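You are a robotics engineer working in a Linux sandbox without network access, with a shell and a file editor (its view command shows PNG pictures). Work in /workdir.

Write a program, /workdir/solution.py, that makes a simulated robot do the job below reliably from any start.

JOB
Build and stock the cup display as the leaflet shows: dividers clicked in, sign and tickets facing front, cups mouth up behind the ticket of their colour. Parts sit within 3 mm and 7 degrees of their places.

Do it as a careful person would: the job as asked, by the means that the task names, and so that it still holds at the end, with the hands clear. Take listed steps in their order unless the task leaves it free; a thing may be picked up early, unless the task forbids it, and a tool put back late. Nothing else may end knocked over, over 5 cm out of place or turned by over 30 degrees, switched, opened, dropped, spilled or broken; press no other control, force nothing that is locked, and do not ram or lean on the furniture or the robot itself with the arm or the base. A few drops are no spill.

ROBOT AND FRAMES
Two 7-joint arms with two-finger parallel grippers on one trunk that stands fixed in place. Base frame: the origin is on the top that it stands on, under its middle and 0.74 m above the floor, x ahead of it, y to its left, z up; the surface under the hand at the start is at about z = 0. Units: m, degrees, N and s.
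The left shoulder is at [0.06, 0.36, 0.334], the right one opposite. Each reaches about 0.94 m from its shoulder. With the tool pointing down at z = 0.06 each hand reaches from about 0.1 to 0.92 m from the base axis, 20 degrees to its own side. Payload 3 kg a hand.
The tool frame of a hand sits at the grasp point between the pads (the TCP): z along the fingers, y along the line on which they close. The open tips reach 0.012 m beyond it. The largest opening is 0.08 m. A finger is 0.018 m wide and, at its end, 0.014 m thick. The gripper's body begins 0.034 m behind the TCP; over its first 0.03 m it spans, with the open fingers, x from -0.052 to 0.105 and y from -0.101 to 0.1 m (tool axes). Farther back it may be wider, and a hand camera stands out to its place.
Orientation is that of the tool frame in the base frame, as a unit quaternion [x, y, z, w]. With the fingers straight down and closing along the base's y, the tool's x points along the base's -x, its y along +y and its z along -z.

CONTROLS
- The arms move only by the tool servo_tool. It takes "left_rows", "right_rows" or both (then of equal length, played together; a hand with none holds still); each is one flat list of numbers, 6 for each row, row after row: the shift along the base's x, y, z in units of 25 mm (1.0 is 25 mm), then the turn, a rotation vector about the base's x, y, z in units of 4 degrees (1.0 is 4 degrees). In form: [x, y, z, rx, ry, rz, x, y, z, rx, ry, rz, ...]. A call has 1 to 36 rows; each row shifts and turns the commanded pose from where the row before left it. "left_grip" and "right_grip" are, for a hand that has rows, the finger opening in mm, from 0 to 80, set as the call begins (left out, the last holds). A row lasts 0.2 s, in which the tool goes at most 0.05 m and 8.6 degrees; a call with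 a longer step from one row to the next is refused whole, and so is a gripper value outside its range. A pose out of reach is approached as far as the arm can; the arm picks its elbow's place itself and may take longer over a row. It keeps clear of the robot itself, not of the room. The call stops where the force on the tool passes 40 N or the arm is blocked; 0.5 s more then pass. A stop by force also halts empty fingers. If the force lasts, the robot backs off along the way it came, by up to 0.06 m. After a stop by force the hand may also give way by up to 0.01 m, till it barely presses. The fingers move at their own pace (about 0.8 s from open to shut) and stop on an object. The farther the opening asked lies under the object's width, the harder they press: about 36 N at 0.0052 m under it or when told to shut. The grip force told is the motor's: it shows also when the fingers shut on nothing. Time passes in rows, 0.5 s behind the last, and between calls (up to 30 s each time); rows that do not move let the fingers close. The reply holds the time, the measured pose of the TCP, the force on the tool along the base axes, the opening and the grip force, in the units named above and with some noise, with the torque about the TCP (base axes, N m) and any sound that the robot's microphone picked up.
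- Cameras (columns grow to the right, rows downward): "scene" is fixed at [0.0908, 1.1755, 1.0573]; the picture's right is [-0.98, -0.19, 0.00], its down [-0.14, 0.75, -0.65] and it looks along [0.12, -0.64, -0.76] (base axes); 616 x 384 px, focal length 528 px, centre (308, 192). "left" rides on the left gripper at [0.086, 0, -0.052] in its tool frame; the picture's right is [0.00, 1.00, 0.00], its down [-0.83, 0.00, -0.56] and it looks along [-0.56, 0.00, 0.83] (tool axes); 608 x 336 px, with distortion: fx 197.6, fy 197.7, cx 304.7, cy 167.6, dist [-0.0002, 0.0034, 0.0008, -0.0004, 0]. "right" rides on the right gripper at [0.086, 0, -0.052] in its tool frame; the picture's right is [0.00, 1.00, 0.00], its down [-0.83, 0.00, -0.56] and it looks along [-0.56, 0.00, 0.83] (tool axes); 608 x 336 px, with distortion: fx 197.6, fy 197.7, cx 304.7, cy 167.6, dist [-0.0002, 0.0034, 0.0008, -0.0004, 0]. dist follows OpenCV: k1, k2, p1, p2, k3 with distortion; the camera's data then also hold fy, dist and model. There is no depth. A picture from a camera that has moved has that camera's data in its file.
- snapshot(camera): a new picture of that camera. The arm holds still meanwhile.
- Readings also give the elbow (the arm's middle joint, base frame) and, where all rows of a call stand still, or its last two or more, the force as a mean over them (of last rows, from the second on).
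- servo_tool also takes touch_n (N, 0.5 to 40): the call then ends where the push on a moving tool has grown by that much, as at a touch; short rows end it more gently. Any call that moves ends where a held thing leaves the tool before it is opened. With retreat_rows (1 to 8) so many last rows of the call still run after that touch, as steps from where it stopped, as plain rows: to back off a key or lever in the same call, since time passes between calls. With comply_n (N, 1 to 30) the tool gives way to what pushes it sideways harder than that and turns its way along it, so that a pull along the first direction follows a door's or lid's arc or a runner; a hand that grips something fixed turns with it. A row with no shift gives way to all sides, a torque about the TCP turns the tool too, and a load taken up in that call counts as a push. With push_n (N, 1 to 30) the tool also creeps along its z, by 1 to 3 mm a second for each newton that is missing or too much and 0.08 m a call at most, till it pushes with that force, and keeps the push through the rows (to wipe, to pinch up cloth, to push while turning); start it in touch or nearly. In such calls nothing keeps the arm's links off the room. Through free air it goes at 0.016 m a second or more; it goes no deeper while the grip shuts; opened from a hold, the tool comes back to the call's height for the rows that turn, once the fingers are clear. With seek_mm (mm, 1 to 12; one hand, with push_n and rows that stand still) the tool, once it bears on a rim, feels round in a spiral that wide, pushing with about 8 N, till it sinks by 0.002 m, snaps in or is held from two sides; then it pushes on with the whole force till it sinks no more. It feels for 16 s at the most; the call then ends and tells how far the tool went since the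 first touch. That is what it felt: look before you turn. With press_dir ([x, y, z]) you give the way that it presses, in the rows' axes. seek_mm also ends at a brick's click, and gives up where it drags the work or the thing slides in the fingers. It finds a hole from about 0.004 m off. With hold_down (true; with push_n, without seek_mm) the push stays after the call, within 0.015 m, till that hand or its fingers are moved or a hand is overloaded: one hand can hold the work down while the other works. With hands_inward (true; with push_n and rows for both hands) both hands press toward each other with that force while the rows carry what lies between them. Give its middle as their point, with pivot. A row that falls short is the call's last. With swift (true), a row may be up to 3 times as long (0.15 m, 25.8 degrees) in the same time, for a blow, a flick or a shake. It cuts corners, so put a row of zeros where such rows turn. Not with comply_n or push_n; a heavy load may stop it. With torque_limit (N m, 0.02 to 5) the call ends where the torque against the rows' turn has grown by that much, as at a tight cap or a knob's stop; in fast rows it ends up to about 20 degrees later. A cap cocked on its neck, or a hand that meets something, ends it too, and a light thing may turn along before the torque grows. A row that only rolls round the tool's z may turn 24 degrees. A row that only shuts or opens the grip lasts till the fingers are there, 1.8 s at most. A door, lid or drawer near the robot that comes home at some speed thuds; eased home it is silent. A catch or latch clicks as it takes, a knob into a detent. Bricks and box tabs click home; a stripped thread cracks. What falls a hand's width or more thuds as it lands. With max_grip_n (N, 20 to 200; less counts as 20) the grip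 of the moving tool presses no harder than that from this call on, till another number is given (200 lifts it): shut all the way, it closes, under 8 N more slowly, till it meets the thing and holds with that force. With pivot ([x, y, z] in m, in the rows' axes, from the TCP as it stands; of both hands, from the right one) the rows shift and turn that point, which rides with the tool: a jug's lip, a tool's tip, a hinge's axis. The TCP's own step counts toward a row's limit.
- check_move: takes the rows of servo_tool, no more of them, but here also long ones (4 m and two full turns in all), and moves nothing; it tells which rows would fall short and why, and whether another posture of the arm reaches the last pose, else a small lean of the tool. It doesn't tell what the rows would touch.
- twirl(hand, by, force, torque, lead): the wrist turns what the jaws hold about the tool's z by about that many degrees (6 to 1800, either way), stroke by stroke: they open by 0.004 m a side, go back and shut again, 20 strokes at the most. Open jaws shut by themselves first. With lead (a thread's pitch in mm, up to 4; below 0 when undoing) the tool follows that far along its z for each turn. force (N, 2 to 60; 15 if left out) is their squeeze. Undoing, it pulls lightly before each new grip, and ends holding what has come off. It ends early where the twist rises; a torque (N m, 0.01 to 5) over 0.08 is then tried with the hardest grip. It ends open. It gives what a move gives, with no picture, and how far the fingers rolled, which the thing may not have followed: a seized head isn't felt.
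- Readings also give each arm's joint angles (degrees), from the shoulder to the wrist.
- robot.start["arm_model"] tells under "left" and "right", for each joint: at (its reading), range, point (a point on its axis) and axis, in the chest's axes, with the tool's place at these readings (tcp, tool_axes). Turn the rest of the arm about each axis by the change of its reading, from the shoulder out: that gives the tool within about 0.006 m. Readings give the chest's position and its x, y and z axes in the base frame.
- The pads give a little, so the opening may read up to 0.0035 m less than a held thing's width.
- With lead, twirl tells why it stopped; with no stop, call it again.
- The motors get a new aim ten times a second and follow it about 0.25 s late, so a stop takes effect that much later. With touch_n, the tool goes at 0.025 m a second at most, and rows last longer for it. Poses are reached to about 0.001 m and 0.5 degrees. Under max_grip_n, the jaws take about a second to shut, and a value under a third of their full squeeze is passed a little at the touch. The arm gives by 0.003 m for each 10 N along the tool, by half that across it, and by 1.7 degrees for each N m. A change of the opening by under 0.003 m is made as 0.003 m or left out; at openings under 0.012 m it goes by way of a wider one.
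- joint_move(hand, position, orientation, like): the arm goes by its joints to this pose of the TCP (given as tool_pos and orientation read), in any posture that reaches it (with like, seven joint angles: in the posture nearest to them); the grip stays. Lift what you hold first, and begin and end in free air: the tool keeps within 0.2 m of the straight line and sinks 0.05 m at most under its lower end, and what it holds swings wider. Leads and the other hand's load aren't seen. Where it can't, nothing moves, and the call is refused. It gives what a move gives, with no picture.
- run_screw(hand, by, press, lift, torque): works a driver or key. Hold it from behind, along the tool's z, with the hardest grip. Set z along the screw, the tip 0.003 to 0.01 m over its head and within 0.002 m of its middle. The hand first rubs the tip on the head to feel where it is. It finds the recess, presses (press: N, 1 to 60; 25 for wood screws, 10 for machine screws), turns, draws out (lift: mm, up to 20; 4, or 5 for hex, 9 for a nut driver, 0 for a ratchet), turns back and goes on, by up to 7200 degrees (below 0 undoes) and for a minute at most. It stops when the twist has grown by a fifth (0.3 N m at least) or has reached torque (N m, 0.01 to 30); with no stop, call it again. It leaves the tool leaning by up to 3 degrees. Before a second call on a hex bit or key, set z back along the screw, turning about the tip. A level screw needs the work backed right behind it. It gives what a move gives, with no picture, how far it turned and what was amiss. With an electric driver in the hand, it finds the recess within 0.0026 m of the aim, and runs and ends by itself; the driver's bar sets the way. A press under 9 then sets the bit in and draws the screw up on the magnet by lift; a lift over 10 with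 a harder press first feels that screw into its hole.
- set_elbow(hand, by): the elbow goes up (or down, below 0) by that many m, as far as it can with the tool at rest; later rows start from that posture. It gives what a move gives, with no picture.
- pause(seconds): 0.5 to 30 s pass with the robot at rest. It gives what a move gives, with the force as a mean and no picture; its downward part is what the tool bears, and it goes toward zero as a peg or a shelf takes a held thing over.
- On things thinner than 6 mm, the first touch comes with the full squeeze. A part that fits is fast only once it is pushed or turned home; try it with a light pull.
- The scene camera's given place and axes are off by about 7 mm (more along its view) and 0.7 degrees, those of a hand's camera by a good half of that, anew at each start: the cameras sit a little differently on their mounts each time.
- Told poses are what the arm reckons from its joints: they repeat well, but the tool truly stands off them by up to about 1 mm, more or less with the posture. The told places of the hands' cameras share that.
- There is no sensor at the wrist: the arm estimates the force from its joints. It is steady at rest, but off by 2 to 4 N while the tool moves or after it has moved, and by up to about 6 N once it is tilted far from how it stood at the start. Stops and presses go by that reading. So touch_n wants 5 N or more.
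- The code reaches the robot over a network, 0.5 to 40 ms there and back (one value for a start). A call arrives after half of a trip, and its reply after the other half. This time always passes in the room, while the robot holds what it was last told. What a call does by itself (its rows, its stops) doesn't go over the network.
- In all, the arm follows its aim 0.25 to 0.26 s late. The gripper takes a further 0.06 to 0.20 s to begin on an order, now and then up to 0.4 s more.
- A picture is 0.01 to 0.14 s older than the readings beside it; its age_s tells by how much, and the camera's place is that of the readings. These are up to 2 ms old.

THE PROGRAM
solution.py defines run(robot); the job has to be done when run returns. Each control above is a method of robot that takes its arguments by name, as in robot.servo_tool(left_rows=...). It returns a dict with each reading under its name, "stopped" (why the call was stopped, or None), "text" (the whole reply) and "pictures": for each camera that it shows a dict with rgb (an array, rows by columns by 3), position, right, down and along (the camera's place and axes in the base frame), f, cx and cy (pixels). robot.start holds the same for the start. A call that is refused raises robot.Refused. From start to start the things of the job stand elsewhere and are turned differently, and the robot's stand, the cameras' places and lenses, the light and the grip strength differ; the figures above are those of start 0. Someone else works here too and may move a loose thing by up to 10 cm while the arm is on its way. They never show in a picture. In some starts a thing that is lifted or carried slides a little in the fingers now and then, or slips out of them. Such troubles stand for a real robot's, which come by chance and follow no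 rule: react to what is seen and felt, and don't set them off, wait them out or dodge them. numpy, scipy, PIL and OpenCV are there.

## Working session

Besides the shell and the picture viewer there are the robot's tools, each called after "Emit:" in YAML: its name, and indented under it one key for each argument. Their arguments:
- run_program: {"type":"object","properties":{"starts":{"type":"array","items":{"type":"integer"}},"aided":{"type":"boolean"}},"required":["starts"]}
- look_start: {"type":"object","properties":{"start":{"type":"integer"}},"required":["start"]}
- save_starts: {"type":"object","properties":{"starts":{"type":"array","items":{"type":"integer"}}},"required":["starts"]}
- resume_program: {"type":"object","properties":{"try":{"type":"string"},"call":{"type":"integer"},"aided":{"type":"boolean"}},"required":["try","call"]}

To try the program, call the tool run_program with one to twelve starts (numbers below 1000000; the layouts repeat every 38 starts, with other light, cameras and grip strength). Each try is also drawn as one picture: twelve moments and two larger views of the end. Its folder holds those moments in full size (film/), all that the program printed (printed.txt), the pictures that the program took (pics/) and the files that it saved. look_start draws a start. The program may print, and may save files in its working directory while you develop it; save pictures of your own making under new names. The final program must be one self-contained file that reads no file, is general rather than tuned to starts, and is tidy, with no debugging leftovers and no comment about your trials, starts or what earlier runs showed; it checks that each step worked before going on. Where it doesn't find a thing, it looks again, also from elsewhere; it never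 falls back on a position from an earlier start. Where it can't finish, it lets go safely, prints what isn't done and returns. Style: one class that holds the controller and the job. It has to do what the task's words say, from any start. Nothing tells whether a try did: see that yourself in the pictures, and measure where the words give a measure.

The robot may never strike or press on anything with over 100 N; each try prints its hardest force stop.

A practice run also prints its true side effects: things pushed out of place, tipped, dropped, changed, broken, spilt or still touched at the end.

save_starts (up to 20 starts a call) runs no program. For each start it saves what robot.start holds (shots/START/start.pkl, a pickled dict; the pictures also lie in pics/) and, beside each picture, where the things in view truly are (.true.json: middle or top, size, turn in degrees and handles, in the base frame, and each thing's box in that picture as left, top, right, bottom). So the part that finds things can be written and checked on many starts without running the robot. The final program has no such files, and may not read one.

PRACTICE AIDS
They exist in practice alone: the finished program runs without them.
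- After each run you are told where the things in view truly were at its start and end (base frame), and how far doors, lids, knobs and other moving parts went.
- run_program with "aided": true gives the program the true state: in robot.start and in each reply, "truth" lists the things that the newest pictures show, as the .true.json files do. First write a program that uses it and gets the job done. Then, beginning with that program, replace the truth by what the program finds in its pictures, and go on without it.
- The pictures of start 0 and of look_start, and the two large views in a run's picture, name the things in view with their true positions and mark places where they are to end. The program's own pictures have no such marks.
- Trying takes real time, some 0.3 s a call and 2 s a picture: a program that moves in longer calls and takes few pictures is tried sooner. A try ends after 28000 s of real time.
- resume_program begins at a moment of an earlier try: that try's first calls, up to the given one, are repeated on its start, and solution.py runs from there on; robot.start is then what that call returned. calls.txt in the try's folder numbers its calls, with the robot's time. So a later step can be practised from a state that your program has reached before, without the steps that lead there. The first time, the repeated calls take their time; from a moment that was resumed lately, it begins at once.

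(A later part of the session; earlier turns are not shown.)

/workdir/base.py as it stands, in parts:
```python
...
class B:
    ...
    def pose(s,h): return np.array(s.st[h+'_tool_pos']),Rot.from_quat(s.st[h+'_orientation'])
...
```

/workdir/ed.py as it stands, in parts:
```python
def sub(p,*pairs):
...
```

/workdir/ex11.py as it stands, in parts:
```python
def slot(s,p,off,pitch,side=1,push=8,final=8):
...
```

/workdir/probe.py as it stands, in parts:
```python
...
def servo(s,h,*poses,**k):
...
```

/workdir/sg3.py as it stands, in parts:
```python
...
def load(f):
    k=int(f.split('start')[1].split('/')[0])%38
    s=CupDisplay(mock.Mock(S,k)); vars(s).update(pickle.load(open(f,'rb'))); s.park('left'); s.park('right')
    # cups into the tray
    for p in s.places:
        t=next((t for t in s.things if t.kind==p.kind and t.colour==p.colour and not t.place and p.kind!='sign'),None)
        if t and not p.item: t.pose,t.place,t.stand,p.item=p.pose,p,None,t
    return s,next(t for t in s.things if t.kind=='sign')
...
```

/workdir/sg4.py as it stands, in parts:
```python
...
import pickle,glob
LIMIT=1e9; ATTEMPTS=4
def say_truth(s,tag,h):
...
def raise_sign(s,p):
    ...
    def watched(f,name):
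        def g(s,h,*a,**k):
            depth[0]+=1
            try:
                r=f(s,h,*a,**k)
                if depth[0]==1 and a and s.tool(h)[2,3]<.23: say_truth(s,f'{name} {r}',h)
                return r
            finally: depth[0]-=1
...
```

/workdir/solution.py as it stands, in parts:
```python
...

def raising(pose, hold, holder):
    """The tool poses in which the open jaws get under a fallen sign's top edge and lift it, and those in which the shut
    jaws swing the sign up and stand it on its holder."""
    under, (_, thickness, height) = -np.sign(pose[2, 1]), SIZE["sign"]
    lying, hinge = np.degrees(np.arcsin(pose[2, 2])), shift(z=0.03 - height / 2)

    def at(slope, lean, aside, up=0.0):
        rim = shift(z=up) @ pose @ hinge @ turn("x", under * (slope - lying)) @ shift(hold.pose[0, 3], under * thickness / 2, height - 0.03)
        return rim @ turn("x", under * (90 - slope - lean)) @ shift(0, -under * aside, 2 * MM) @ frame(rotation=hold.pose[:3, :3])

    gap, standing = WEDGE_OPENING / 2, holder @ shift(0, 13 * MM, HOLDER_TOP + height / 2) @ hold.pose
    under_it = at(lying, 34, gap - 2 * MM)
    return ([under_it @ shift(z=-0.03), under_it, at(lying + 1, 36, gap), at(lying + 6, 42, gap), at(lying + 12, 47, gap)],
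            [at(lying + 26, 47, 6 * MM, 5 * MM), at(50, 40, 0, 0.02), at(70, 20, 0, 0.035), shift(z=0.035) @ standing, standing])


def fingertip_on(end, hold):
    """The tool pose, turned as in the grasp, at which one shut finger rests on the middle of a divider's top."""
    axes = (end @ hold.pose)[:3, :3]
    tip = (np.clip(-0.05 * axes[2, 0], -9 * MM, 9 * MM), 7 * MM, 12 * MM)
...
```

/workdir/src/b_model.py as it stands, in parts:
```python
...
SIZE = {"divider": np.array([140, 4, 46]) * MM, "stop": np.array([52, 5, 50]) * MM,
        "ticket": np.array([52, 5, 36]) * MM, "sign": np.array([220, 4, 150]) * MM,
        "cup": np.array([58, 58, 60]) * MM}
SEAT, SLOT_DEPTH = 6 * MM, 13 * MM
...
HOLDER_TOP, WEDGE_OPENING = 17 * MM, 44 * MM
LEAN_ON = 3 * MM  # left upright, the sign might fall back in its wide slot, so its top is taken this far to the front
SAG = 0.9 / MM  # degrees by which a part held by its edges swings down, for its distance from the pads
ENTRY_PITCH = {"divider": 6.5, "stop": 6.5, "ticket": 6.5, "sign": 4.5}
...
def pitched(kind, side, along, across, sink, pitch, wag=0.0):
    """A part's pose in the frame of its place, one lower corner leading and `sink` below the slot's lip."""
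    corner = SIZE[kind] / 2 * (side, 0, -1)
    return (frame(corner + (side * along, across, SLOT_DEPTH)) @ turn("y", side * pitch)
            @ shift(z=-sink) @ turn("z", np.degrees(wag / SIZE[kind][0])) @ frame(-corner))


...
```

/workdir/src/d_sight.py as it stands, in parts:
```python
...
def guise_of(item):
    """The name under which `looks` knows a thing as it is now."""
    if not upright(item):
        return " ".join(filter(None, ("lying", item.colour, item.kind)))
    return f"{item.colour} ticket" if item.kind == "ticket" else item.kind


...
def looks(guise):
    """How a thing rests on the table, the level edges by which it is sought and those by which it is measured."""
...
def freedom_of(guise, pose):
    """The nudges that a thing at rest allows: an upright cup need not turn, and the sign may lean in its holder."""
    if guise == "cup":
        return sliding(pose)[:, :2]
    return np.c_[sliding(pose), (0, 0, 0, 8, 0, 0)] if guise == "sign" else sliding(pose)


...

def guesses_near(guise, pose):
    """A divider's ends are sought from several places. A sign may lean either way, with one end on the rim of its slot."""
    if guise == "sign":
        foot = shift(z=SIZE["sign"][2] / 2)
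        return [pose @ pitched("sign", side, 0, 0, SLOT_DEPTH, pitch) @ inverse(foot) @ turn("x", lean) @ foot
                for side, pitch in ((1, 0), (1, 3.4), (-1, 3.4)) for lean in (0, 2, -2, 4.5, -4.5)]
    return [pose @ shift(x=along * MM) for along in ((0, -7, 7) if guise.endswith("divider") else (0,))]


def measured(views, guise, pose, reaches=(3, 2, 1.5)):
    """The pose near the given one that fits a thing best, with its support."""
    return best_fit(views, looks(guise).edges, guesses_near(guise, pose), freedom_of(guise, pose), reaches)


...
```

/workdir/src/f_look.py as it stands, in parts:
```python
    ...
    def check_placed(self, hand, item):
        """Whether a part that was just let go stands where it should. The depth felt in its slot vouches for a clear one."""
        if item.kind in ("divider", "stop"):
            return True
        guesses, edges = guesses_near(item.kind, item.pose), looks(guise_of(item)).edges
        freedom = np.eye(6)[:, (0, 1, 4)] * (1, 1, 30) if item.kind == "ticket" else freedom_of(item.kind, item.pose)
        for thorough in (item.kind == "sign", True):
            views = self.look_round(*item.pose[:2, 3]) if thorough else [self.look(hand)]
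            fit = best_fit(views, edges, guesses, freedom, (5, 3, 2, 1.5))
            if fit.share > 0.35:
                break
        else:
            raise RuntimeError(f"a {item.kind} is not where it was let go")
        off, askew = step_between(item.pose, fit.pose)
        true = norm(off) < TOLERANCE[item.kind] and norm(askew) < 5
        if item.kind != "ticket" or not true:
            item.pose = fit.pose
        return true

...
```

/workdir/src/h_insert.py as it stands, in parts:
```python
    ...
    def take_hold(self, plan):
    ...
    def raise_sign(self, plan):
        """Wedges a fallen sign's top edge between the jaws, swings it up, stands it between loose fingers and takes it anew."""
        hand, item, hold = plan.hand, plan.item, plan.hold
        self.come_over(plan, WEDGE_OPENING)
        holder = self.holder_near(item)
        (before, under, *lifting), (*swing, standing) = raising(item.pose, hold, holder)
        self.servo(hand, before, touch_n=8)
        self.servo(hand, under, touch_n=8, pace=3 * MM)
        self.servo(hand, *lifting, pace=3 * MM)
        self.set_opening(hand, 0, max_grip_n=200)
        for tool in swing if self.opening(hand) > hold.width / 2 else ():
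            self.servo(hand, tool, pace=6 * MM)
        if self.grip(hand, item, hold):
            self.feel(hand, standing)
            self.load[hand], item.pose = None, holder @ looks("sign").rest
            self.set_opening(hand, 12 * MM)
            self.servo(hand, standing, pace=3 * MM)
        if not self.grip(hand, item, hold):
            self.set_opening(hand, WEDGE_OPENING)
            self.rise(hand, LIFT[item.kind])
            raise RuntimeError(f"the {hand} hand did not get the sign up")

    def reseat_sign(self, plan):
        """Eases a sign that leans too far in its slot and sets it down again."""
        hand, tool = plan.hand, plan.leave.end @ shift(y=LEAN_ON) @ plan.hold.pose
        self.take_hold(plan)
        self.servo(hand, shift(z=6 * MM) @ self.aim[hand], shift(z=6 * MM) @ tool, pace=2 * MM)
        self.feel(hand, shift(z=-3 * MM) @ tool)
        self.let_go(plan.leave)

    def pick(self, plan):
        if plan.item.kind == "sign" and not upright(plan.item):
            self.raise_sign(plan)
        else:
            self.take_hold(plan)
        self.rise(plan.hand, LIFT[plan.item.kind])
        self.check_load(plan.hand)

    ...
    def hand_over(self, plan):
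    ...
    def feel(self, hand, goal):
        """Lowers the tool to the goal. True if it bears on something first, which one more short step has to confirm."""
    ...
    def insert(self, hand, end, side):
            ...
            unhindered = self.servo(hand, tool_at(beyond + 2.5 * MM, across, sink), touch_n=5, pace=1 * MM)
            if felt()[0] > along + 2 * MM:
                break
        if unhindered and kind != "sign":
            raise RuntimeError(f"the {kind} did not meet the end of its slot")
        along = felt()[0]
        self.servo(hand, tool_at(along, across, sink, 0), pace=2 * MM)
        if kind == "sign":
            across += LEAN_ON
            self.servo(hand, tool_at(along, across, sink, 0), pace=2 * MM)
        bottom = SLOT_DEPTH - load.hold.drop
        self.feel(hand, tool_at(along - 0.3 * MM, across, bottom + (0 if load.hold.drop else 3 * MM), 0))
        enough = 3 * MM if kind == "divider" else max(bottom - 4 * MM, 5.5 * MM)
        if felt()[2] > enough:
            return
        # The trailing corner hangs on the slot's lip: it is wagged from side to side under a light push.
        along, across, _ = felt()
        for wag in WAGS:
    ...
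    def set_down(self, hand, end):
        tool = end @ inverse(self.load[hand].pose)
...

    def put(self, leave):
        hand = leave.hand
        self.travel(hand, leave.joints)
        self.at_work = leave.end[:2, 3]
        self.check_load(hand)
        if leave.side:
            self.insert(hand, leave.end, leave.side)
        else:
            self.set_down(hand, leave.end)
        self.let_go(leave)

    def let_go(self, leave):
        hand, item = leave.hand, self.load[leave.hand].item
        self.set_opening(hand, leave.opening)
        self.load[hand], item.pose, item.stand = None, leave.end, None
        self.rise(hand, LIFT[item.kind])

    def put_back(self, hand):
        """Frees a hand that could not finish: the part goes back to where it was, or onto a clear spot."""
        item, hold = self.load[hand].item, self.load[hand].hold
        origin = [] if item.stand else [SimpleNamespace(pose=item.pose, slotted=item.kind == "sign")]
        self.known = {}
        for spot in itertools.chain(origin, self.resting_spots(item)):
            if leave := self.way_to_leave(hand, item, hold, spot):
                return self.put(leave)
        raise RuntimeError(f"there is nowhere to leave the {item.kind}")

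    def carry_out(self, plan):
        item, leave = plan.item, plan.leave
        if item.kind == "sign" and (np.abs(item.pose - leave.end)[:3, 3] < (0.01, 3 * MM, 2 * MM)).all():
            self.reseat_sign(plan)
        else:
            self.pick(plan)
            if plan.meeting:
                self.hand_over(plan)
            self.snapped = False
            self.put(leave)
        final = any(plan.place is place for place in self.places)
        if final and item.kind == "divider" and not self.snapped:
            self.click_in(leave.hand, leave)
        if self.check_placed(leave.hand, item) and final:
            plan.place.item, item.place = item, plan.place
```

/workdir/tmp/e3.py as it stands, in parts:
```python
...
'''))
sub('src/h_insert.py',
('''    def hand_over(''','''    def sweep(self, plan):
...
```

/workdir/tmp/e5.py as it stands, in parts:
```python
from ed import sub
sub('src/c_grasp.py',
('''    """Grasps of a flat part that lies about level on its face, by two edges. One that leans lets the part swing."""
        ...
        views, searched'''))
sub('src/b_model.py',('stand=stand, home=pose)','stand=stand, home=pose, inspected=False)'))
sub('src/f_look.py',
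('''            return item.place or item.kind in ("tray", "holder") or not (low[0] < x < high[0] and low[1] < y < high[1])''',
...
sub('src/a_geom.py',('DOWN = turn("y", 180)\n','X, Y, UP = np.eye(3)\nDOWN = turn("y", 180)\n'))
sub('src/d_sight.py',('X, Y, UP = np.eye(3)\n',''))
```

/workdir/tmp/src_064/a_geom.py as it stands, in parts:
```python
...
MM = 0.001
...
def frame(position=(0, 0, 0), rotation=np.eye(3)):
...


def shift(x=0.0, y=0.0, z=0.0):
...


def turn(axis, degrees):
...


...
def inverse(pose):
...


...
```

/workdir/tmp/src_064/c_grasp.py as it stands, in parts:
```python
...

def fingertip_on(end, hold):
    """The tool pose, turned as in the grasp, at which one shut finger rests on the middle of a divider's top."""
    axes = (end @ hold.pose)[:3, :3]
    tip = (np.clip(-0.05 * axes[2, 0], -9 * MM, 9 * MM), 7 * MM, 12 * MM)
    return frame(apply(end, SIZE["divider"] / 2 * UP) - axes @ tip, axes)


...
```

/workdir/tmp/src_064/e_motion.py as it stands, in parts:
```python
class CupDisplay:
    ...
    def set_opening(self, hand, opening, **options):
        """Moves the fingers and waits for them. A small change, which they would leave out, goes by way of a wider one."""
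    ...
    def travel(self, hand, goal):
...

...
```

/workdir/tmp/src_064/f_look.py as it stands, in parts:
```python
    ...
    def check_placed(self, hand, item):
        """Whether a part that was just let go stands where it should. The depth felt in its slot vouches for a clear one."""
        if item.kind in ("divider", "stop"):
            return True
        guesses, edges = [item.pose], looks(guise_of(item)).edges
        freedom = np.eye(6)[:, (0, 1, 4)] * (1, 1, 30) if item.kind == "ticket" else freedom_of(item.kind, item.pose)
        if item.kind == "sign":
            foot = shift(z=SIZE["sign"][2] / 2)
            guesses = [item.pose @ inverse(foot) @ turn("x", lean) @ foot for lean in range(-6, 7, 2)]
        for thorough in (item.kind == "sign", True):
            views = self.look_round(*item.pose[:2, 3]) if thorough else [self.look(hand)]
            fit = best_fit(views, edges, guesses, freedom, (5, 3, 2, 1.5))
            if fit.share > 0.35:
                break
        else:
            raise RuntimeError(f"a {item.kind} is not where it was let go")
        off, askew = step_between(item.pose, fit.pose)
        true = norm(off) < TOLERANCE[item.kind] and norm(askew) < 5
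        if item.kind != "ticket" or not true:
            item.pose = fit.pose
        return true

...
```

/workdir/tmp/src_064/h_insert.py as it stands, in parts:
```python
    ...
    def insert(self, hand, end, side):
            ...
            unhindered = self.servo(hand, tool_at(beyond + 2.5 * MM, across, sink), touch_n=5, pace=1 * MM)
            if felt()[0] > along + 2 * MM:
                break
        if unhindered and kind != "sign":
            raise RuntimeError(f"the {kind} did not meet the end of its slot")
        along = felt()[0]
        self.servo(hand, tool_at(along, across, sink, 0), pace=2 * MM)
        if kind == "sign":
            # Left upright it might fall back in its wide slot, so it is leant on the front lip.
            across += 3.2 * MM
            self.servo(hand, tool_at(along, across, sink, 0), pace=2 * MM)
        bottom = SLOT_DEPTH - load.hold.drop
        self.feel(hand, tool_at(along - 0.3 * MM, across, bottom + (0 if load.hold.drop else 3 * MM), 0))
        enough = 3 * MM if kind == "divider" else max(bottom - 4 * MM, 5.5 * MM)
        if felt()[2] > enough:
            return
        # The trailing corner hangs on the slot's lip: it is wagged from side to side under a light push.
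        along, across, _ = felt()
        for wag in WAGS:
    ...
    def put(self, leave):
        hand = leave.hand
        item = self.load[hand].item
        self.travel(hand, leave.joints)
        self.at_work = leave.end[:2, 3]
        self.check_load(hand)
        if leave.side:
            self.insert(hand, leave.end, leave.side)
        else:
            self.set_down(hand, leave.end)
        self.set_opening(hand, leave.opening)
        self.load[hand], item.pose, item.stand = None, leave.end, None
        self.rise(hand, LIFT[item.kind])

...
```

```bash
cd /workdir && python3 - <<'E'
from ed import sub
sub('src/c_grasp.py',(('    under_it = at(','def fingertip_on'),'''    under_it, rise = at(lying, 34, gap - 2 * MM), max(12 - lying, 0)
    return ([under_it @ shift(z=-0.03), under_it, *(at(lying + share * rise, 34 + share * rise, gap) for share in (0.1, 0.5, 1))],
            [at(lying + rise + 14, 34 + rise, 6 * MM, 5 * MM), at(55, 35, 0, 0.02), at(72, 18, 0, 0.035),
             shift(z=0.035) @ standing, standing])


'''))
E
sed -i 's/ATTEMPTS=4/ATTEMPTS=2/' sg4.py; sed -i 's/if depth\[0\]==1 and a and s.tool(h)\[2,3\]<.23:/if depth[0]==1 and a and s.tool(h)[2,3]<.23 and (name=="servo" or s.opening(h)>.001):/' sg4.py
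./build.sh dev.py; python3 sg3.py 139/state_499 153/state_684 164/state_460 141/state_426 132/state_432 114/state_441 | grep -v "^   " | cut -c1-150; ./build.sh dev.py probe.py sg4.py
```

```text
139/state_499 shove left [57.3  3.1  0. ] c0.8
139/state_499 sign  [397.3 739. ] l w4 lean0 at[70,0,60] op20 to [382.7 430.2] side1 c1.7 1
153/state_684 shove left [76.7 17.8  0. ] c1.6
153/state_684 sign  [413.  616.1] l w4 lean0 at[70,0,60] op20 to [383.1 330.3] side1 c2.9 0
164/state_460 shove right [ 63.5 -12.1   0. ] c1.2
164/state_460 None 0
141/state_426 shove right [56.6 -0.3  0. ] c0.8
141/state_426 sign  [379.5 228.7] r w4 lean0 at[-70,0,60] op20 to [383.2 -69.4] side-1 c1.3 0
132/state_432 sign  [430.1 468.9] l w4 lean0 at[70,0,60] op20 to [383.1 330.1] side1 c2.8 0
114/state_441 None 0
```

Emit:
resume_program:
  try: "065_start139"
  call: 330
  aided: true

```text
start 139: the program ran to its end; ended at 607 s after 89 calls; force stops 0; side effects: none; picture: runs/067_start139/film.png
truly, at the start (base frame, m): front stop middle [0.203, 0.227, 0.03], turned -94.0 degrees; red price ticket middle [0.149, 0.163, 0.023], turned -94.0 degrees; small red cup middle [0.334, 0.16, 0.03], turned -84.0 degrees; small red cup middle [0.45, 0.056, 0.03], turned -113.0 degrees; front stop middle [0.197, 0.16, 0.03], turned -94.0 degrees; yellow price ticket middle [0.144, 0.095, 0.023], turned -94.0 degrees; small yellow cup middle [0.346, 0.082, 0.03], turned -86.0 degrees; small yellow cup middle [0.483, 0.275, 0.03], turned -98.0 degrees; front stop middle [0.192, 0.092, 0.03], turned -94.0 degrees; green price ticket middle [0.155, 0.231, 0.023], turned -94.0 degrees; small green cup middle [0.35, 0.248, 0.03], turned -40.0 degrees; small green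 cup middle [0.477, 0.181, 0.03], turned -71.0 degrees; header sign middle [0.414, 0.741, 0.08], turned -87.0 degrees; lane divider middle [0.218, 0.616, 0.023], turned -82.0 degrees; lane divider middle [0.299, 0.661, 0.023], turned -90.0 degrees; lane divider middle [0.253, 0.696, 0.023], turned -88.0 degrees
truly, at the end (base frame, m): front stop middle [0.203, 0.227, 0.03], turned -94.0 degrees; red price ticket middle [0.149, 0.163, 0.023], turned -94.0 degrees; small red cup middle [0.334, 0.16, 0.03], turned -84.0 degrees; small red cup middle [0.45, 0.056, 0.03], turned -113.0 degrees; front stop middle [0.197, 0.16, 0.03], turned -94.0 degrees; yellow price ticket middle [0.144, 0.095, 0.023], turned -94.0 degrees; small yellow cup middle [0.346, 0.082, 0.03], turned -86.0 degrees; small yellow cup middle [0.483, 0.275, 0.03], turned -98.0 degrees; front stop middle [0.192, 0.092, 0.03], turned -94.0 degrees; green price ticket middle [0.155, 0.231, 0.023], turned -94.0 degrees; small green cup middle [0.35, 0.248, 0.03], turned -40.0 degrees; small green cup middle [0.477, 0.181, 0.03], turned -71.0 degrees; header sign middle [0.401, 0.74, 0.019], turned -88.0 degrees; lane divider middle [0.302, 0.395, 0.029], turned -90.0 degrees; lane divider middle [0.302, 0.465, 0.03], turned -90.0 degrees; lane divider middle [0.302, 0.325, 0.029], turned -90.0 degrees
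```

```bash
cd /workdir; cut -c1-170 runs/067_start139/log.txt | head -70
```

```text
RESUME 496.8 /workdir/runs/065_start139/state_499.pkl
[497s 0r] SWEEP sign [345.7 736.2  12.6] [-0.99 -0.05 -0.14] left [57.3  3.1  0. ]
    feel True left 4.5 [(0.0, 5)]
  RECOVER 516s None  [('l', array([307.5, 733.7,  91.5]), np.float64(79.8))]
      far sign 3 [346. 736.] [([395, 740, 21], 89, 0.97)]
      close sign 3 [395. 740.] [([395, 740, 21], 89, 0.97)]
    truth sign None [396. 741.  19.] (-87.0, 90) off 50.9 now 2.2
    missing []
[558s 77r] sign  [395.4 740.3] l w4 lean0 at[70,0,60] op20 to [382.7 430.2] side1 c1.8
  seen sign [1.9,2.0,-0.9] y-0 t90 share 0.67
    T servo True [396. 741.  19.] (-87.0, 90) tool [315.3 804.9  56.5] 43.7 F [0 0 1]
    T servo True [396. 741.  19.] (-87.0, 90) tool [332.2 805.7  31.4] 43.7 F [1 1 1]
    T servo True [401. 740.  19.] (-88.0, 90) tool [332.6 805.9  60.9] 43.7 F [1 0 0]
    T open None [401. 740.  19.] (-88.0, 90) tool [332.6 805.8  60.8] 44.2 F [1 0 0]
    T servo True [401. 740.  19.] (-88.0, 90) tool [332.8 805.6  80.7] 44.2 F [2 0 0]
    T servo True [401. 740.  19.] (-88.0, 90) tool [332.3 805.9 140.1] 44.2 F [ 1 -2  0]
SAY Setback: the left hand did not get the sign up.
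end 607.4 open 1
```

```bash
cd /workdir && python3 - <<'E'
from ed import sub
sub('src/c_grasp.py',(('def raising(','def fingertip_on'),'''def raising(pose, hold, holder):
    """The tool poses in which the open jaws get under the middle of a fallen sign's top edge and lift it, those in which
    the shut jaws swing the sign up and stand it on its holder, and that in which they take it anew."""
    under, (_, thickness, height) = -np.sign(pose[2, 1]), SIZE["sign"]
    lying, hinge = np.degrees(np.arcsin(pose[2, 2])), shift(z=0.03 - height / 2)

    def at(slope, lean, aside, up=0.0):
        rim = shift(z=up) @ pose @ hinge @ turn("x", under * (slope - lying)) @ shift(0, under * thickness / 2, height - 0.03)
        return rim @ turn("x", under * (90 - slope - lean)) @ shift(0, -under * aside, 2 * MM) @ frame(rotation=hold.pose[:3, :3])

    gap, rise = WEDGE_OPENING / 2, max(12 - lying, 0)
    stand = holder @ shift(0, 13 * MM, HOLDER_TOP + height / 2)
    under_it, standing = at(lying, 34, gap - 3 * MM), stand @ shift(x=-hold.pose[0, 3]) @ hold.pose
    lifting = [pose @ shift(z=-3 * MM) @ inverse(pose) @ at(lying + share * rise, 34 + share * rise, gap) for share in (0, 0.5, 1)]
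    swing = [at(lying + rise + 14, 34 + rise, 6 * MM, 5 * MM), at(55, 35, 0, 0.02), at(72, 18, 0, 0.035)]
    return [under_it @ shift(z=-0.03), under_it, *lifting], [*swing, shift(z=0.035) @ standing, standing, stand @ hold.pose]


'''))
sub('src/h_insert.py',('(*swing, standing) = raising','(*swing, standing, regrasp) = raising'),('''            self.servo(hand, standing, pace=3 * MM)
''','''            self.servo(hand, standing, regrasp, pace=5 * MM)
'''))
sub('sg4.py',("""            depth[0]+=1
""","""            if depth[0]==0 and name=='servo' and len(a)>1: return [g(s,h,p,**k) for p in a][-1]
            depth[0]+=1
"""))
E
./build.sh dev.py; python3 sg3.py 139/state_499 153/state_684 164/state_460 141/state_426 132/state_432 114/state_441 | grep -v "^   " | cut -c1-150; ./build.sh dev.py probe.py sg4.py
```

```text
139/state_499 shove left [57.3  3.1  0. ] c0.8
139/state_499 sign  [397.3 739. ] l w4 lean0 at[70,0,60] op20 to [382.7 430.2] side1 c2.1 1
153/state_684 shove left [76.7 17.8  0. ] c1.6
153/state_684 sign  [413.  616.1] l w4 lean0 at[-70,0,60] op20 to [383.1 330.3] side-1 c2.8 0
164/state_460 shove right [ 63.5 -12.1   0. ] c1.2
164/state_460 None 0
141/state_426 shove right [56.6 -0.3  0. ] c0.8
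141/state_426 None 1
132/state_432 None 0
114/state_441 None 0
```

Emit:
resume_program:
  try: "065_start139"
  call: 330
  aided: true

```text
start 139: the program ran to its end; ended at 608 s after 94 calls; force stops 0; side effects: none; picture: runs/068_start139/film.png
truly, at the start (base frame, m): front stop middle [0.203, 0.227, 0.03], turned -94.0 degrees; red price ticket middle [0.149, 0.163, 0.023], turned -94.0 degrees; small red cup middle [0.334, 0.16, 0.03], turned -84.0 degrees; small red cup middle [0.45, 0.056, 0.03], turned -113.0 degrees; front stop middle [0.197, 0.16, 0.03], turned -94.0 degrees; yellow price ticket middle [0.144, 0.095, 0.023], turned -94.0 degrees; small yellow cup middle [0.346, 0.082, 0.03], turned -86.0 degrees; small yellow cup middle [0.483, 0.275, 0.03], turned -98.0 degrees; front stop middle [0.192, 0.092, 0.03], turned -94.0 degrees; green price ticket middle [0.155, 0.231, 0.023], turned -94.0 degrees; small green cup middle [0.35, 0.248, 0.03], turned -40.0 degrees; small green cup middle [0.477, 0.181, 0.03], turned -71.0 degrees; header sign middle [0.414, 0.741, 0.08], turned -87.0 degrees; lane divider middle [0.218, 0.616, 0.023], turned -82.0 degrees; lane divider middle [0.299, 0.661, 0.023], turned -90.0 degrees; lane divider middle [0.253, 0.696, 0.023], turned -88.0 degrees
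truly, at the end (base frame, m): front stop middle [0.203, 0.227, 0.03], turned -94.0 degrees; red price ticket middle [0.149, 0.163, 0.023], turned -94.0 degrees; small red cup middle [0.334, 0.16, 0.03], turned -84.0 degrees; small red cup middle [0.45, 0.056, 0.03], turned -113.0 degrees; front stop middle [0.197, 0.16, 0.03], turned -94.0 degrees; yellow price ticket middle [0.144, 0.095, 0.023], turned -94.0 degrees; small yellow cup middle [0.346, 0.082, 0.03], turned -86.0 degrees; small yellow cup middle [0.483, 0.275, 0.03], turned -98.0 degrees; front stop middle [0.192, 0.092, 0.03], turned -94.0 degrees; green price ticket middle [0.155, 0.231, 0.023], turned -94.0 degrees; small green cup middle [0.35, 0.248, 0.03], turned -40.0 degrees; small green cup middle [0.477, 0.181, 0.03], turned -71.0 degrees; header sign middle [0.41, 0.74, 0.019], turned -87.0 degrees; lane divider middle [0.302, 0.395, 0.029], turned -90.0 degrees; lane divider middle [0.302, 0.465, 0.03], turned -90.0 degrees; lane divider middle [0.302, 0.325, 0.029], turned -90.0 degrees
```

```bash
cd /workdir; cut -c1-170 runs/068_start139/log.txt | tail -n +8 | head -70
```

```text
    missing []
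[556s 75r] sign  [395.1 739.6] l w4 lean0 at[70,0,60] op20 to [382.7 430.2] side1 c1.8
  seen sign [-2.6,2.0,-1.8] y0 t90 share 0.68
    T servo True [396. 740.  19.] (-87.0, 90) tool [317.  738.5  55.9] 43.7 F [0 0 1]
    T servo True [396. 740.  19.] (-87.0, 90) tool [333.9 739.7  31.7] 43.7 F [0 0 0]
    T servo True [398. 740.  19.] (-87.0, 90) tool [338.9 739.7  32.8] 43.7 F [0 0 0]
    T servo True [403. 740.  22.] (-87.0, 86) tool [338.6 740.8  47.3] 43.7 F [ 1  0 -1]
    T servo True [406. 740.  26.] (-87.0, 80) tool [338.1 739.9  61.1] 43.7 F [ 0 -1 -1]
    T open None [410. 740.  19.] (-87.0, 90) tool [338.1 739.9  61. ] 44.2 F [ 0 -1  0]
    T servo True [410. 740.  19.] (-87.0, 90) tool [338.1 740.   81.5] 44.2 F [ 1 -1 -1]
    T servo True [410. 740.  19.] (-87.0, 90) tool [338.3 740.  141. ] 44.2 F [ 0 -2  1]
SAY Setback: the left hand did not get the sign up.
end 608.4 open 1
```

```bash
cd /workdir && rm -rf tmp/src_raise && cp -r src tmp/src_raise && cp tmp/src_064/*.py src/ && python3 - <<'E'
from ed import sub
sub('src/b_model.py',('SAG = ','''LEAN_ON = 3 * MM  # left upright, the sign might fall back in its wide slot, so its top is taken this far to the front
SAG = '''))
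sub('src/d_sight.py',(('def guesses_near','def measured(views'),'''def guesses_near(guise, pose):
    """A divider's ends are sought from several places. A sign may lean either way, with one end on the rim of its slot."""
    if guise == "sign":
        foot = shift(z=SIZE["sign"][2] / 2)
        return [pose @ pitched("sign", side, 0, 0, SLOT_DEPTH, pitch) @ inverse(foot) @ turn("x", lean) @ foot
                for side, pitch in ((1, 0), (1, 3.4), (-1, 3.4)) for lean in (0, 2, -2, 4.5, -4.5)]
    return [pose @ shift(x=along * MM) for along in ((0, -7, 7) if guise.endswith("divider") else (0,))]


'''))
sub('src/h_insert.py',
('''            # Left upright it might fall back in its wide slot, so it is leant on the front lip.
            across += 3.2 * MM
''','''            across += LEAN_ON
'''),
('''            self.set_down(hand, leave.end)
        self.set_opening(hand, leave.opening)
''','''            self.set_down(hand, leave.end)
        self.let_go(leave)

    def let_go(self, leave):
        hand, item = leave.hand, self.load[leave.hand].item
        self.set_opening(hand, leave.opening)
'''),
('''        item = self.load[hand].item
        self.travel(hand, leave.joints)
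''','''        self.travel(hand, leave.joints)
'''),
('''    def put_back(self''','''    def reseat_sign(self, plan):
        """Eases a sign that leans too far in its slot and sets it down again."""
        hand, tool = plan.hand, plan.leave.end @ shift(y=LEAN_ON) @ plan.hold.pose
        self.take_hold(plan)
        self.servo(hand, shift(z=6 * MM) @ self.aim[hand], shift(z=6 * MM) @ tool, pace=2 * MM)
        self.feel(hand, shift(z=-3 * MM) @ tool)
        self.let_go(plan.leave)

    def put_back(self'''),
('''        self.pick(plan)
        if plan.meeting:
            self.hand_over(plan)
        self.snapped = False
        self.put(leave)
''','''        if item.kind == "sign" and (np.abs(item.pose - leave.end)[:3, 3] < (0.01, 3 * MM, 2 * MM)).all():
            self.reseat_sign(plan)
        else:
            self.pick(plan)
            if plan.meeting:
                self.hand_over(plan)
            self.snapped = False
            self.put(leave)
'''))
sub('src/f_look.py',(('        guesses, edges = [item.pose]','        for thorough'),'''        guesses, edges = guesses_near(item.kind, item.pose), looks(guise_of(item)).edges
        freedom = np.eye(6)[:, (0, 1, 4)] * (1, 1, 30) if item.kind == "ticket" else freedom_of(item.kind, item.pose)
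'''))
E
diff -r tmp/src_064 src | grep -c '^[<>]'; for s in 133 137 153; do echo == $s;  awk '/\] sign /{f=1} f' runs/064_start$s/log.txt | cut -c1-150 | tail -n +7| head -32; done
```

```text
41
== 133
  placed sign [-1.0,3.1,0.0] y0 t3 fit [-0.3  3.3 -0. ] share 0.12 False BAD
[994s 1569r] sign  [379.9 129.7] r w4 lean0 at[70,0,60] op20 to [383.1 130. ] side1 c0.7
  seen sign [0.2,0.4,0.1] y0 t3 share 0.73
    feel False [4.3 0.  1. ] []
    feel False [-3.1 -0.5  4.4] []
    along False [ 0.3 -1.1  5. ]
    feel True [1.3 2.2 2.1] [(0.1, 4)]
SAY Setback: the sign jams in its slot.
  RECOVER 1037s Setback: the sign jams in its slot.  [('r', array([380.2, 201.3, 151.4]), np.float64(3.6))]
    feel True [ 4.4 -0.1  0.9] [(0.1, 6)]
    feel False [-3.7 -0.4  4.1] []
    along False [ 2.8 -0.6  4.6]
    feel True [ 3.5  1.7 11.4] [(0.1, 6)]
      far sign 3 [380. 129.] [([378, 130, 80], 5, 0.88)]
      close sign 3 [378. 130.] [([378, 130, 80], 5, 0.82)]
    missing []
[1104s 1728r] sign  [378.2 130.3] r w4 lean0 at[-70,0,60] op20 to [383.1 130. ] side-1 c0.7
  seen sign [-0.4,0.0,0.7] y0 t5 share 0.92
    feel False [3.3 0.1 1.7] []
    feel False [-3.5 -0.4  4.7] []
    along False [ 1.  -0.2  4.8]
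    feel True [ 1.5  1.3 13.3] [(0.2, 6)]
  placed sign [-1.0,1.1,0.0] y0 t1 fit [-0.4  1.1 -0. ] share 0.06 True 
REVIEW [] open 0 seen 16
SAY The display is built and stocked.
end 1171.4 1798 placed 17
== 137
    feel True [ 1.5  3.7 13.1] [(0.2, 6)]
  placed sign [-1.9,3.1,0.0] y-1 t1 fit [-1.7  2.1 -0. ] share 0.11 False BAD
[1146s 1713r] sign  [381.  328.3] r w4 lean0 at[-70,0,60] op20 to [383.1 329.9] side-1 c0.8
  seen sign [0.1,1.4,0.0] y-0 t1 share 0.89
    feel False [4.5 0.5 1.5] []
    feel True [-2.6 -0.1  1.5] [(0.1, 6)]
    feel False [-3.6  1.4  4. ] []
    along True [1.9 1.4 4. ]
    feel True [0.9 3.7 1.3] [(0.0, 6)]
SAY Setback: the sign jams in its slot.
  RECOVER 1195s Setback: the sign jams in its slot.  [('r', array([378.9, 259.5, 152.5]), np.float64(3.6))]
    feel True [3.9 0.6 1.4] [(0.1, 5)]
    feel False [-3.2 -0.1  4.3] []
    along False [0.9 0.4 3.7]
    feel True [ 1.9  2.1 11.7] [(0.4, 6)]
      far sign 3 [381. 328.] [([379, 328, 80], 2, 0.87)]
      close sign 3 [379. 328.] [([379, 328, 80], 2, 0.88)]
    missing []
[1258s 1864r] sign  [379.2 328.3] r w4 lean12 at[-70,0,60] op20 to [383.1 329.9] side-1 c1.1
  seen sign [0.0,0.5,1.0] y-0 t2 share 0.94
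    feel False [4.8 0.2 1.8] []
    feel False [-2.7  0.7  5. ] []
    along False [2.1 0.6 4.6]
    feel True [ 2.7  1.5 13.4] [(0.0, 4)]
  placed sign [-1.9,0.1,0.0] y-1 t1 fit [-1.8 -0.9  0. ] share 0.15 True 
REVIEW [('d', '[-2.1,-1.0,0.0] y-1 t0'), ('s', '[0.0,2.1,0.0] y-1 t0'), ('t', '[0.0,2.1,0.0] y-1 t0')] open 0 seen 16
SAY The display is built and stocked.
end 1326.7 1949 placed 17
== 153
  placed sign [-0.2,3.8,0.0] y-0 t4 fit [-0.5  4.1 -0.1] share 0.06 False BAD
[1069s 1653r] sign  [378.7 329.7] r w4 lean0 at[-70,0,60] op20 to [382.8 330.2] side-1 c0.8
  seen sign [0.9,-0.3,0.1] y0 t4 share 0.81
SAY Setback: a sign slipped out of the right hand.
  RECOVER 1087s Setback: a sign slipped out of the right hand. stopped (right hand): the held thing left the tool; the commanded pose is now the measu
      far sign 3 [378. 329.] [([442, 249, 80], 2, 0.31)]
      close sign 3 [442. 249.] [([458, 270, 99], 0, 0.33)]
      close sign 3 [443. 294.] [([458, 286, 97], 1, 0.29)]
      close sign 3 [443. 358.] [([459, 341, 99], 1, 0.31)]
      close sign 3 [447. 328.] [([467, 294, 80], 0, 0.3)]
    truth sign None [449. 292.  22.] (-91.0, 88) off 1000 now 1000
    missing ['sign']
SAY Setback: no way to bring a sign to its place.
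  RECOVER 1210s Setback: no way to bring a sign to its place.  [('r', array([474.7, -89.4, 291.2]), np.float64(79.9))]
      far sign 3 [378. 329.] [([442, 249, 80], 2, 0.31)]
      close sign 3 [442. 249.] [([464, 284, 80], 0, 0.31)]
      close sign 3 [445. 294.] [([467, 300, 80], 1, 0.31)]
      close sign 3 [443. 337.] [([467, 318, 80], 1, 0.28)]
    truth sign None [449. 292.  22.] (-91.0, 88) off 1000 now 1000
    missing ['sign']
SAY Setback: no way to bring a sign to its place.
  RECOVER 1325s Setback: no way to bring a sign to its place.  [('r', array([475.3, -88.5, 291.7]), np.float64(79.9))]
      far sign 3 [378. 329.] [([443, 249, 80], 3, 0.35)]
      close sign 3 [443. 249.] [([464, 286, 80], 0, 0.31)]
      close sign 3 [444. 296.] [([459, 313, 99], 1, 0.31)]
      close sign 3 [444. 358.] [([459, 341, 99], 1, 0.31)]
    truth sign None [449. 292.  22.] (-91.0, 88) off 1000 now 1000
    missing ['sign']
SAY Setback: no way to bring a sign to its place.
  RECOVER 1438s Setback: no way to bring a sign to its place.  [('r', array([472.5, -92.7, 291.1]), np.float64(79.9))]
      far sign 3 [378. 329.] [([442, 249, 80], 3, 0.34)]
      close sign 3 [442. 249.] [([464, 284, 80], 0, 0.31)]
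```

```bash
cd /workdir && ls && cat build.sh && wc -l src/* && cat src/i_job.py
```

```text
aided.py
al.py
ba_tray.py
base.py
build.sh
cupx.py
cupy.py
data.py
dd.py
dev.py
drops.py
ed.py
ex1.py
ex10.py
ex11.py
ex12.py
ex13.py
ex14.py
ex2.py
ex3.py
ex4.py
ex5.py
ex6.py
ex7.py
ex8.py
ex9.py
fit.py
ft.py
ft2.py
held.py
hv.py
hv2.py
hv3.py
hv4.py
hv5.py
hx.py
hy.py
ins.py
kin.py
lc.py
lc2.py
lc3.py
lg.sh
log.txt
mock.py
mont.py
nose.py
pics
pl3.py
plan2.py
plantest.py
probe.py
rt.py
runs
sg.py
sg2.py
sg3.py
sg4.py
sg5.py
shots
sight.py
sl.py
slips.py
smoke.py
solution.py
src
st.py
start0
sw.py
sw2.py
t1.py
t2.py
t3.py
t4.py
t5.py
tab.py
tf.py
tip.py
tmp
ua.py
ub.py
vis.py
x1.py
x2.py
x3.py
x4.py
x5.py
x6.py
z_run.py
#!/bin/bash
# build.sh [extra files] -> solution.py
cd /workdir; cat src/[a-y]_*.py "$@" > solution.py
   275 src/a_geom.py
   113 src/b_model.py
   141 src/c_grasp.py
   467 src/d_sight.py
   234 src/e_motion.py
   232 src/f_look.py
   229 src/g_handle.py
   248 src/h_insert.py
    85 src/i_job.py
  2024 total

    # ------------------------------------------------------------ the job

    def free_hands(self):
        """Gets the hands clear and empty."""
        for hand in HANDS:
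            self.servo(hand, rest=2)
            if self.tool(hand)[2, 3] < 0.1 or self.load[hand]:
                self.rise(hand, 0.05)
            with contextlib.suppress(RuntimeError):
                self.check_load(hand)
            if self.load[hand]:
                self.put_back(hand)

    def recover(self):
        """Frees the hands and looks where things are now: round the place of the setback, then all over the bench."""
        x, y = self.at_work
        self.free_hands()
        for item in self.things:
            item.inspected = False
        views, searched = self.look_round(x, y), []
        self.follow_tray(views)
        self.take_stock(views, (x - 0.16, y - 0.16), (x + 0.16, y + 0.16), upset=True)
        for kind, spot in self.leads + [(kind, np.array([x, y])) for kind in KIT]:
            if kind in self.missing() and not any(kind == other and norm(spot - near) < 0.1 for other, near in searched):
                searched.append((kind, spot))
                self.search_fallen(kind, spot)
        if self.missing():
            self.take_stock(self.look_over_bench(self.random.uniform(-40, 40)), *BENCH, upset=True)
        self.leads = [(kind, spot) for kind, spot in searched if kind in self.missing()]
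        self.just_looked = True

    def do_step(self, kind):
        """Brings the parts of one kind to their places, with a few attempts for each."""
        attempts, upset = 0, False
        while (left := len(self.open_places(kind))) and attempts < ATTEMPTS:
            try:
                if upset:
                    self.recover()
                upset = False
                if kind in ("stop", "ticket") and self.rack and (drag := self.plan_drag(self.rack)):
                    self.drag(drag)
                plan = next(filter(None, self.plans(kind)), None)
                if not plan:
                    raise RuntimeError(f"no way to bring a {kind} to its place")
                if plan.hold:
                    self.carry_out(plan)
                else:
                    self.sweep(plan)
            except (RuntimeError, self.robot.Refused) as setback:
                print(f"Setback: {setback}.")
                self.shunned.append(self.last_goal)
                upset = True
            attempts += 1
            if len(self.open_places(kind)) < left:
                attempts, self.berth, self.shunned = 0, 0.0, []
        if upset:
            self.free_hands()

    def withdraw(self, hand):
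        """Lowers whatever the hand still holds until it bears on something, lets go and raises the arm."""
        if self.load[hand]:
            self.servo(hand, shift(z=-self.tool(hand)[2, 3]) @ self.aim[hand], touch_n=6)
            self.set_opening(hand, self.opening(hand) + 12 * MM)
            self.load[hand] = None
        if self.tool(hand)[2, 3] < 0.1:
            self.rise(hand, 0.08)
        self.park(hand)

    def run(self):
        try:
            self.survey()
            for kind in KIT:
                self.do_step(kind)
                for _ in range(2 if kind in REVIEW_AFTER else 0):
                    if not self.review_cups(REVIEW_AFTER[kind]):
                        break
                    self.do_step("cup")
        except (RuntimeError, self.robot.Refused) as failure:
            print(f"Stopping: {failure}.")
        for hand in HANDS:
            with contextlib.suppress(RuntimeError, self.robot.Refused):
                self.withdraw(hand)
        left = [" ".join(filter(None, (place.colour, place.kind))) for place in self.places if not place.item]
        print("The display is built and stocked." if self.places and not left else f"Not done: {', '.join(left) or 'all'}.")
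```

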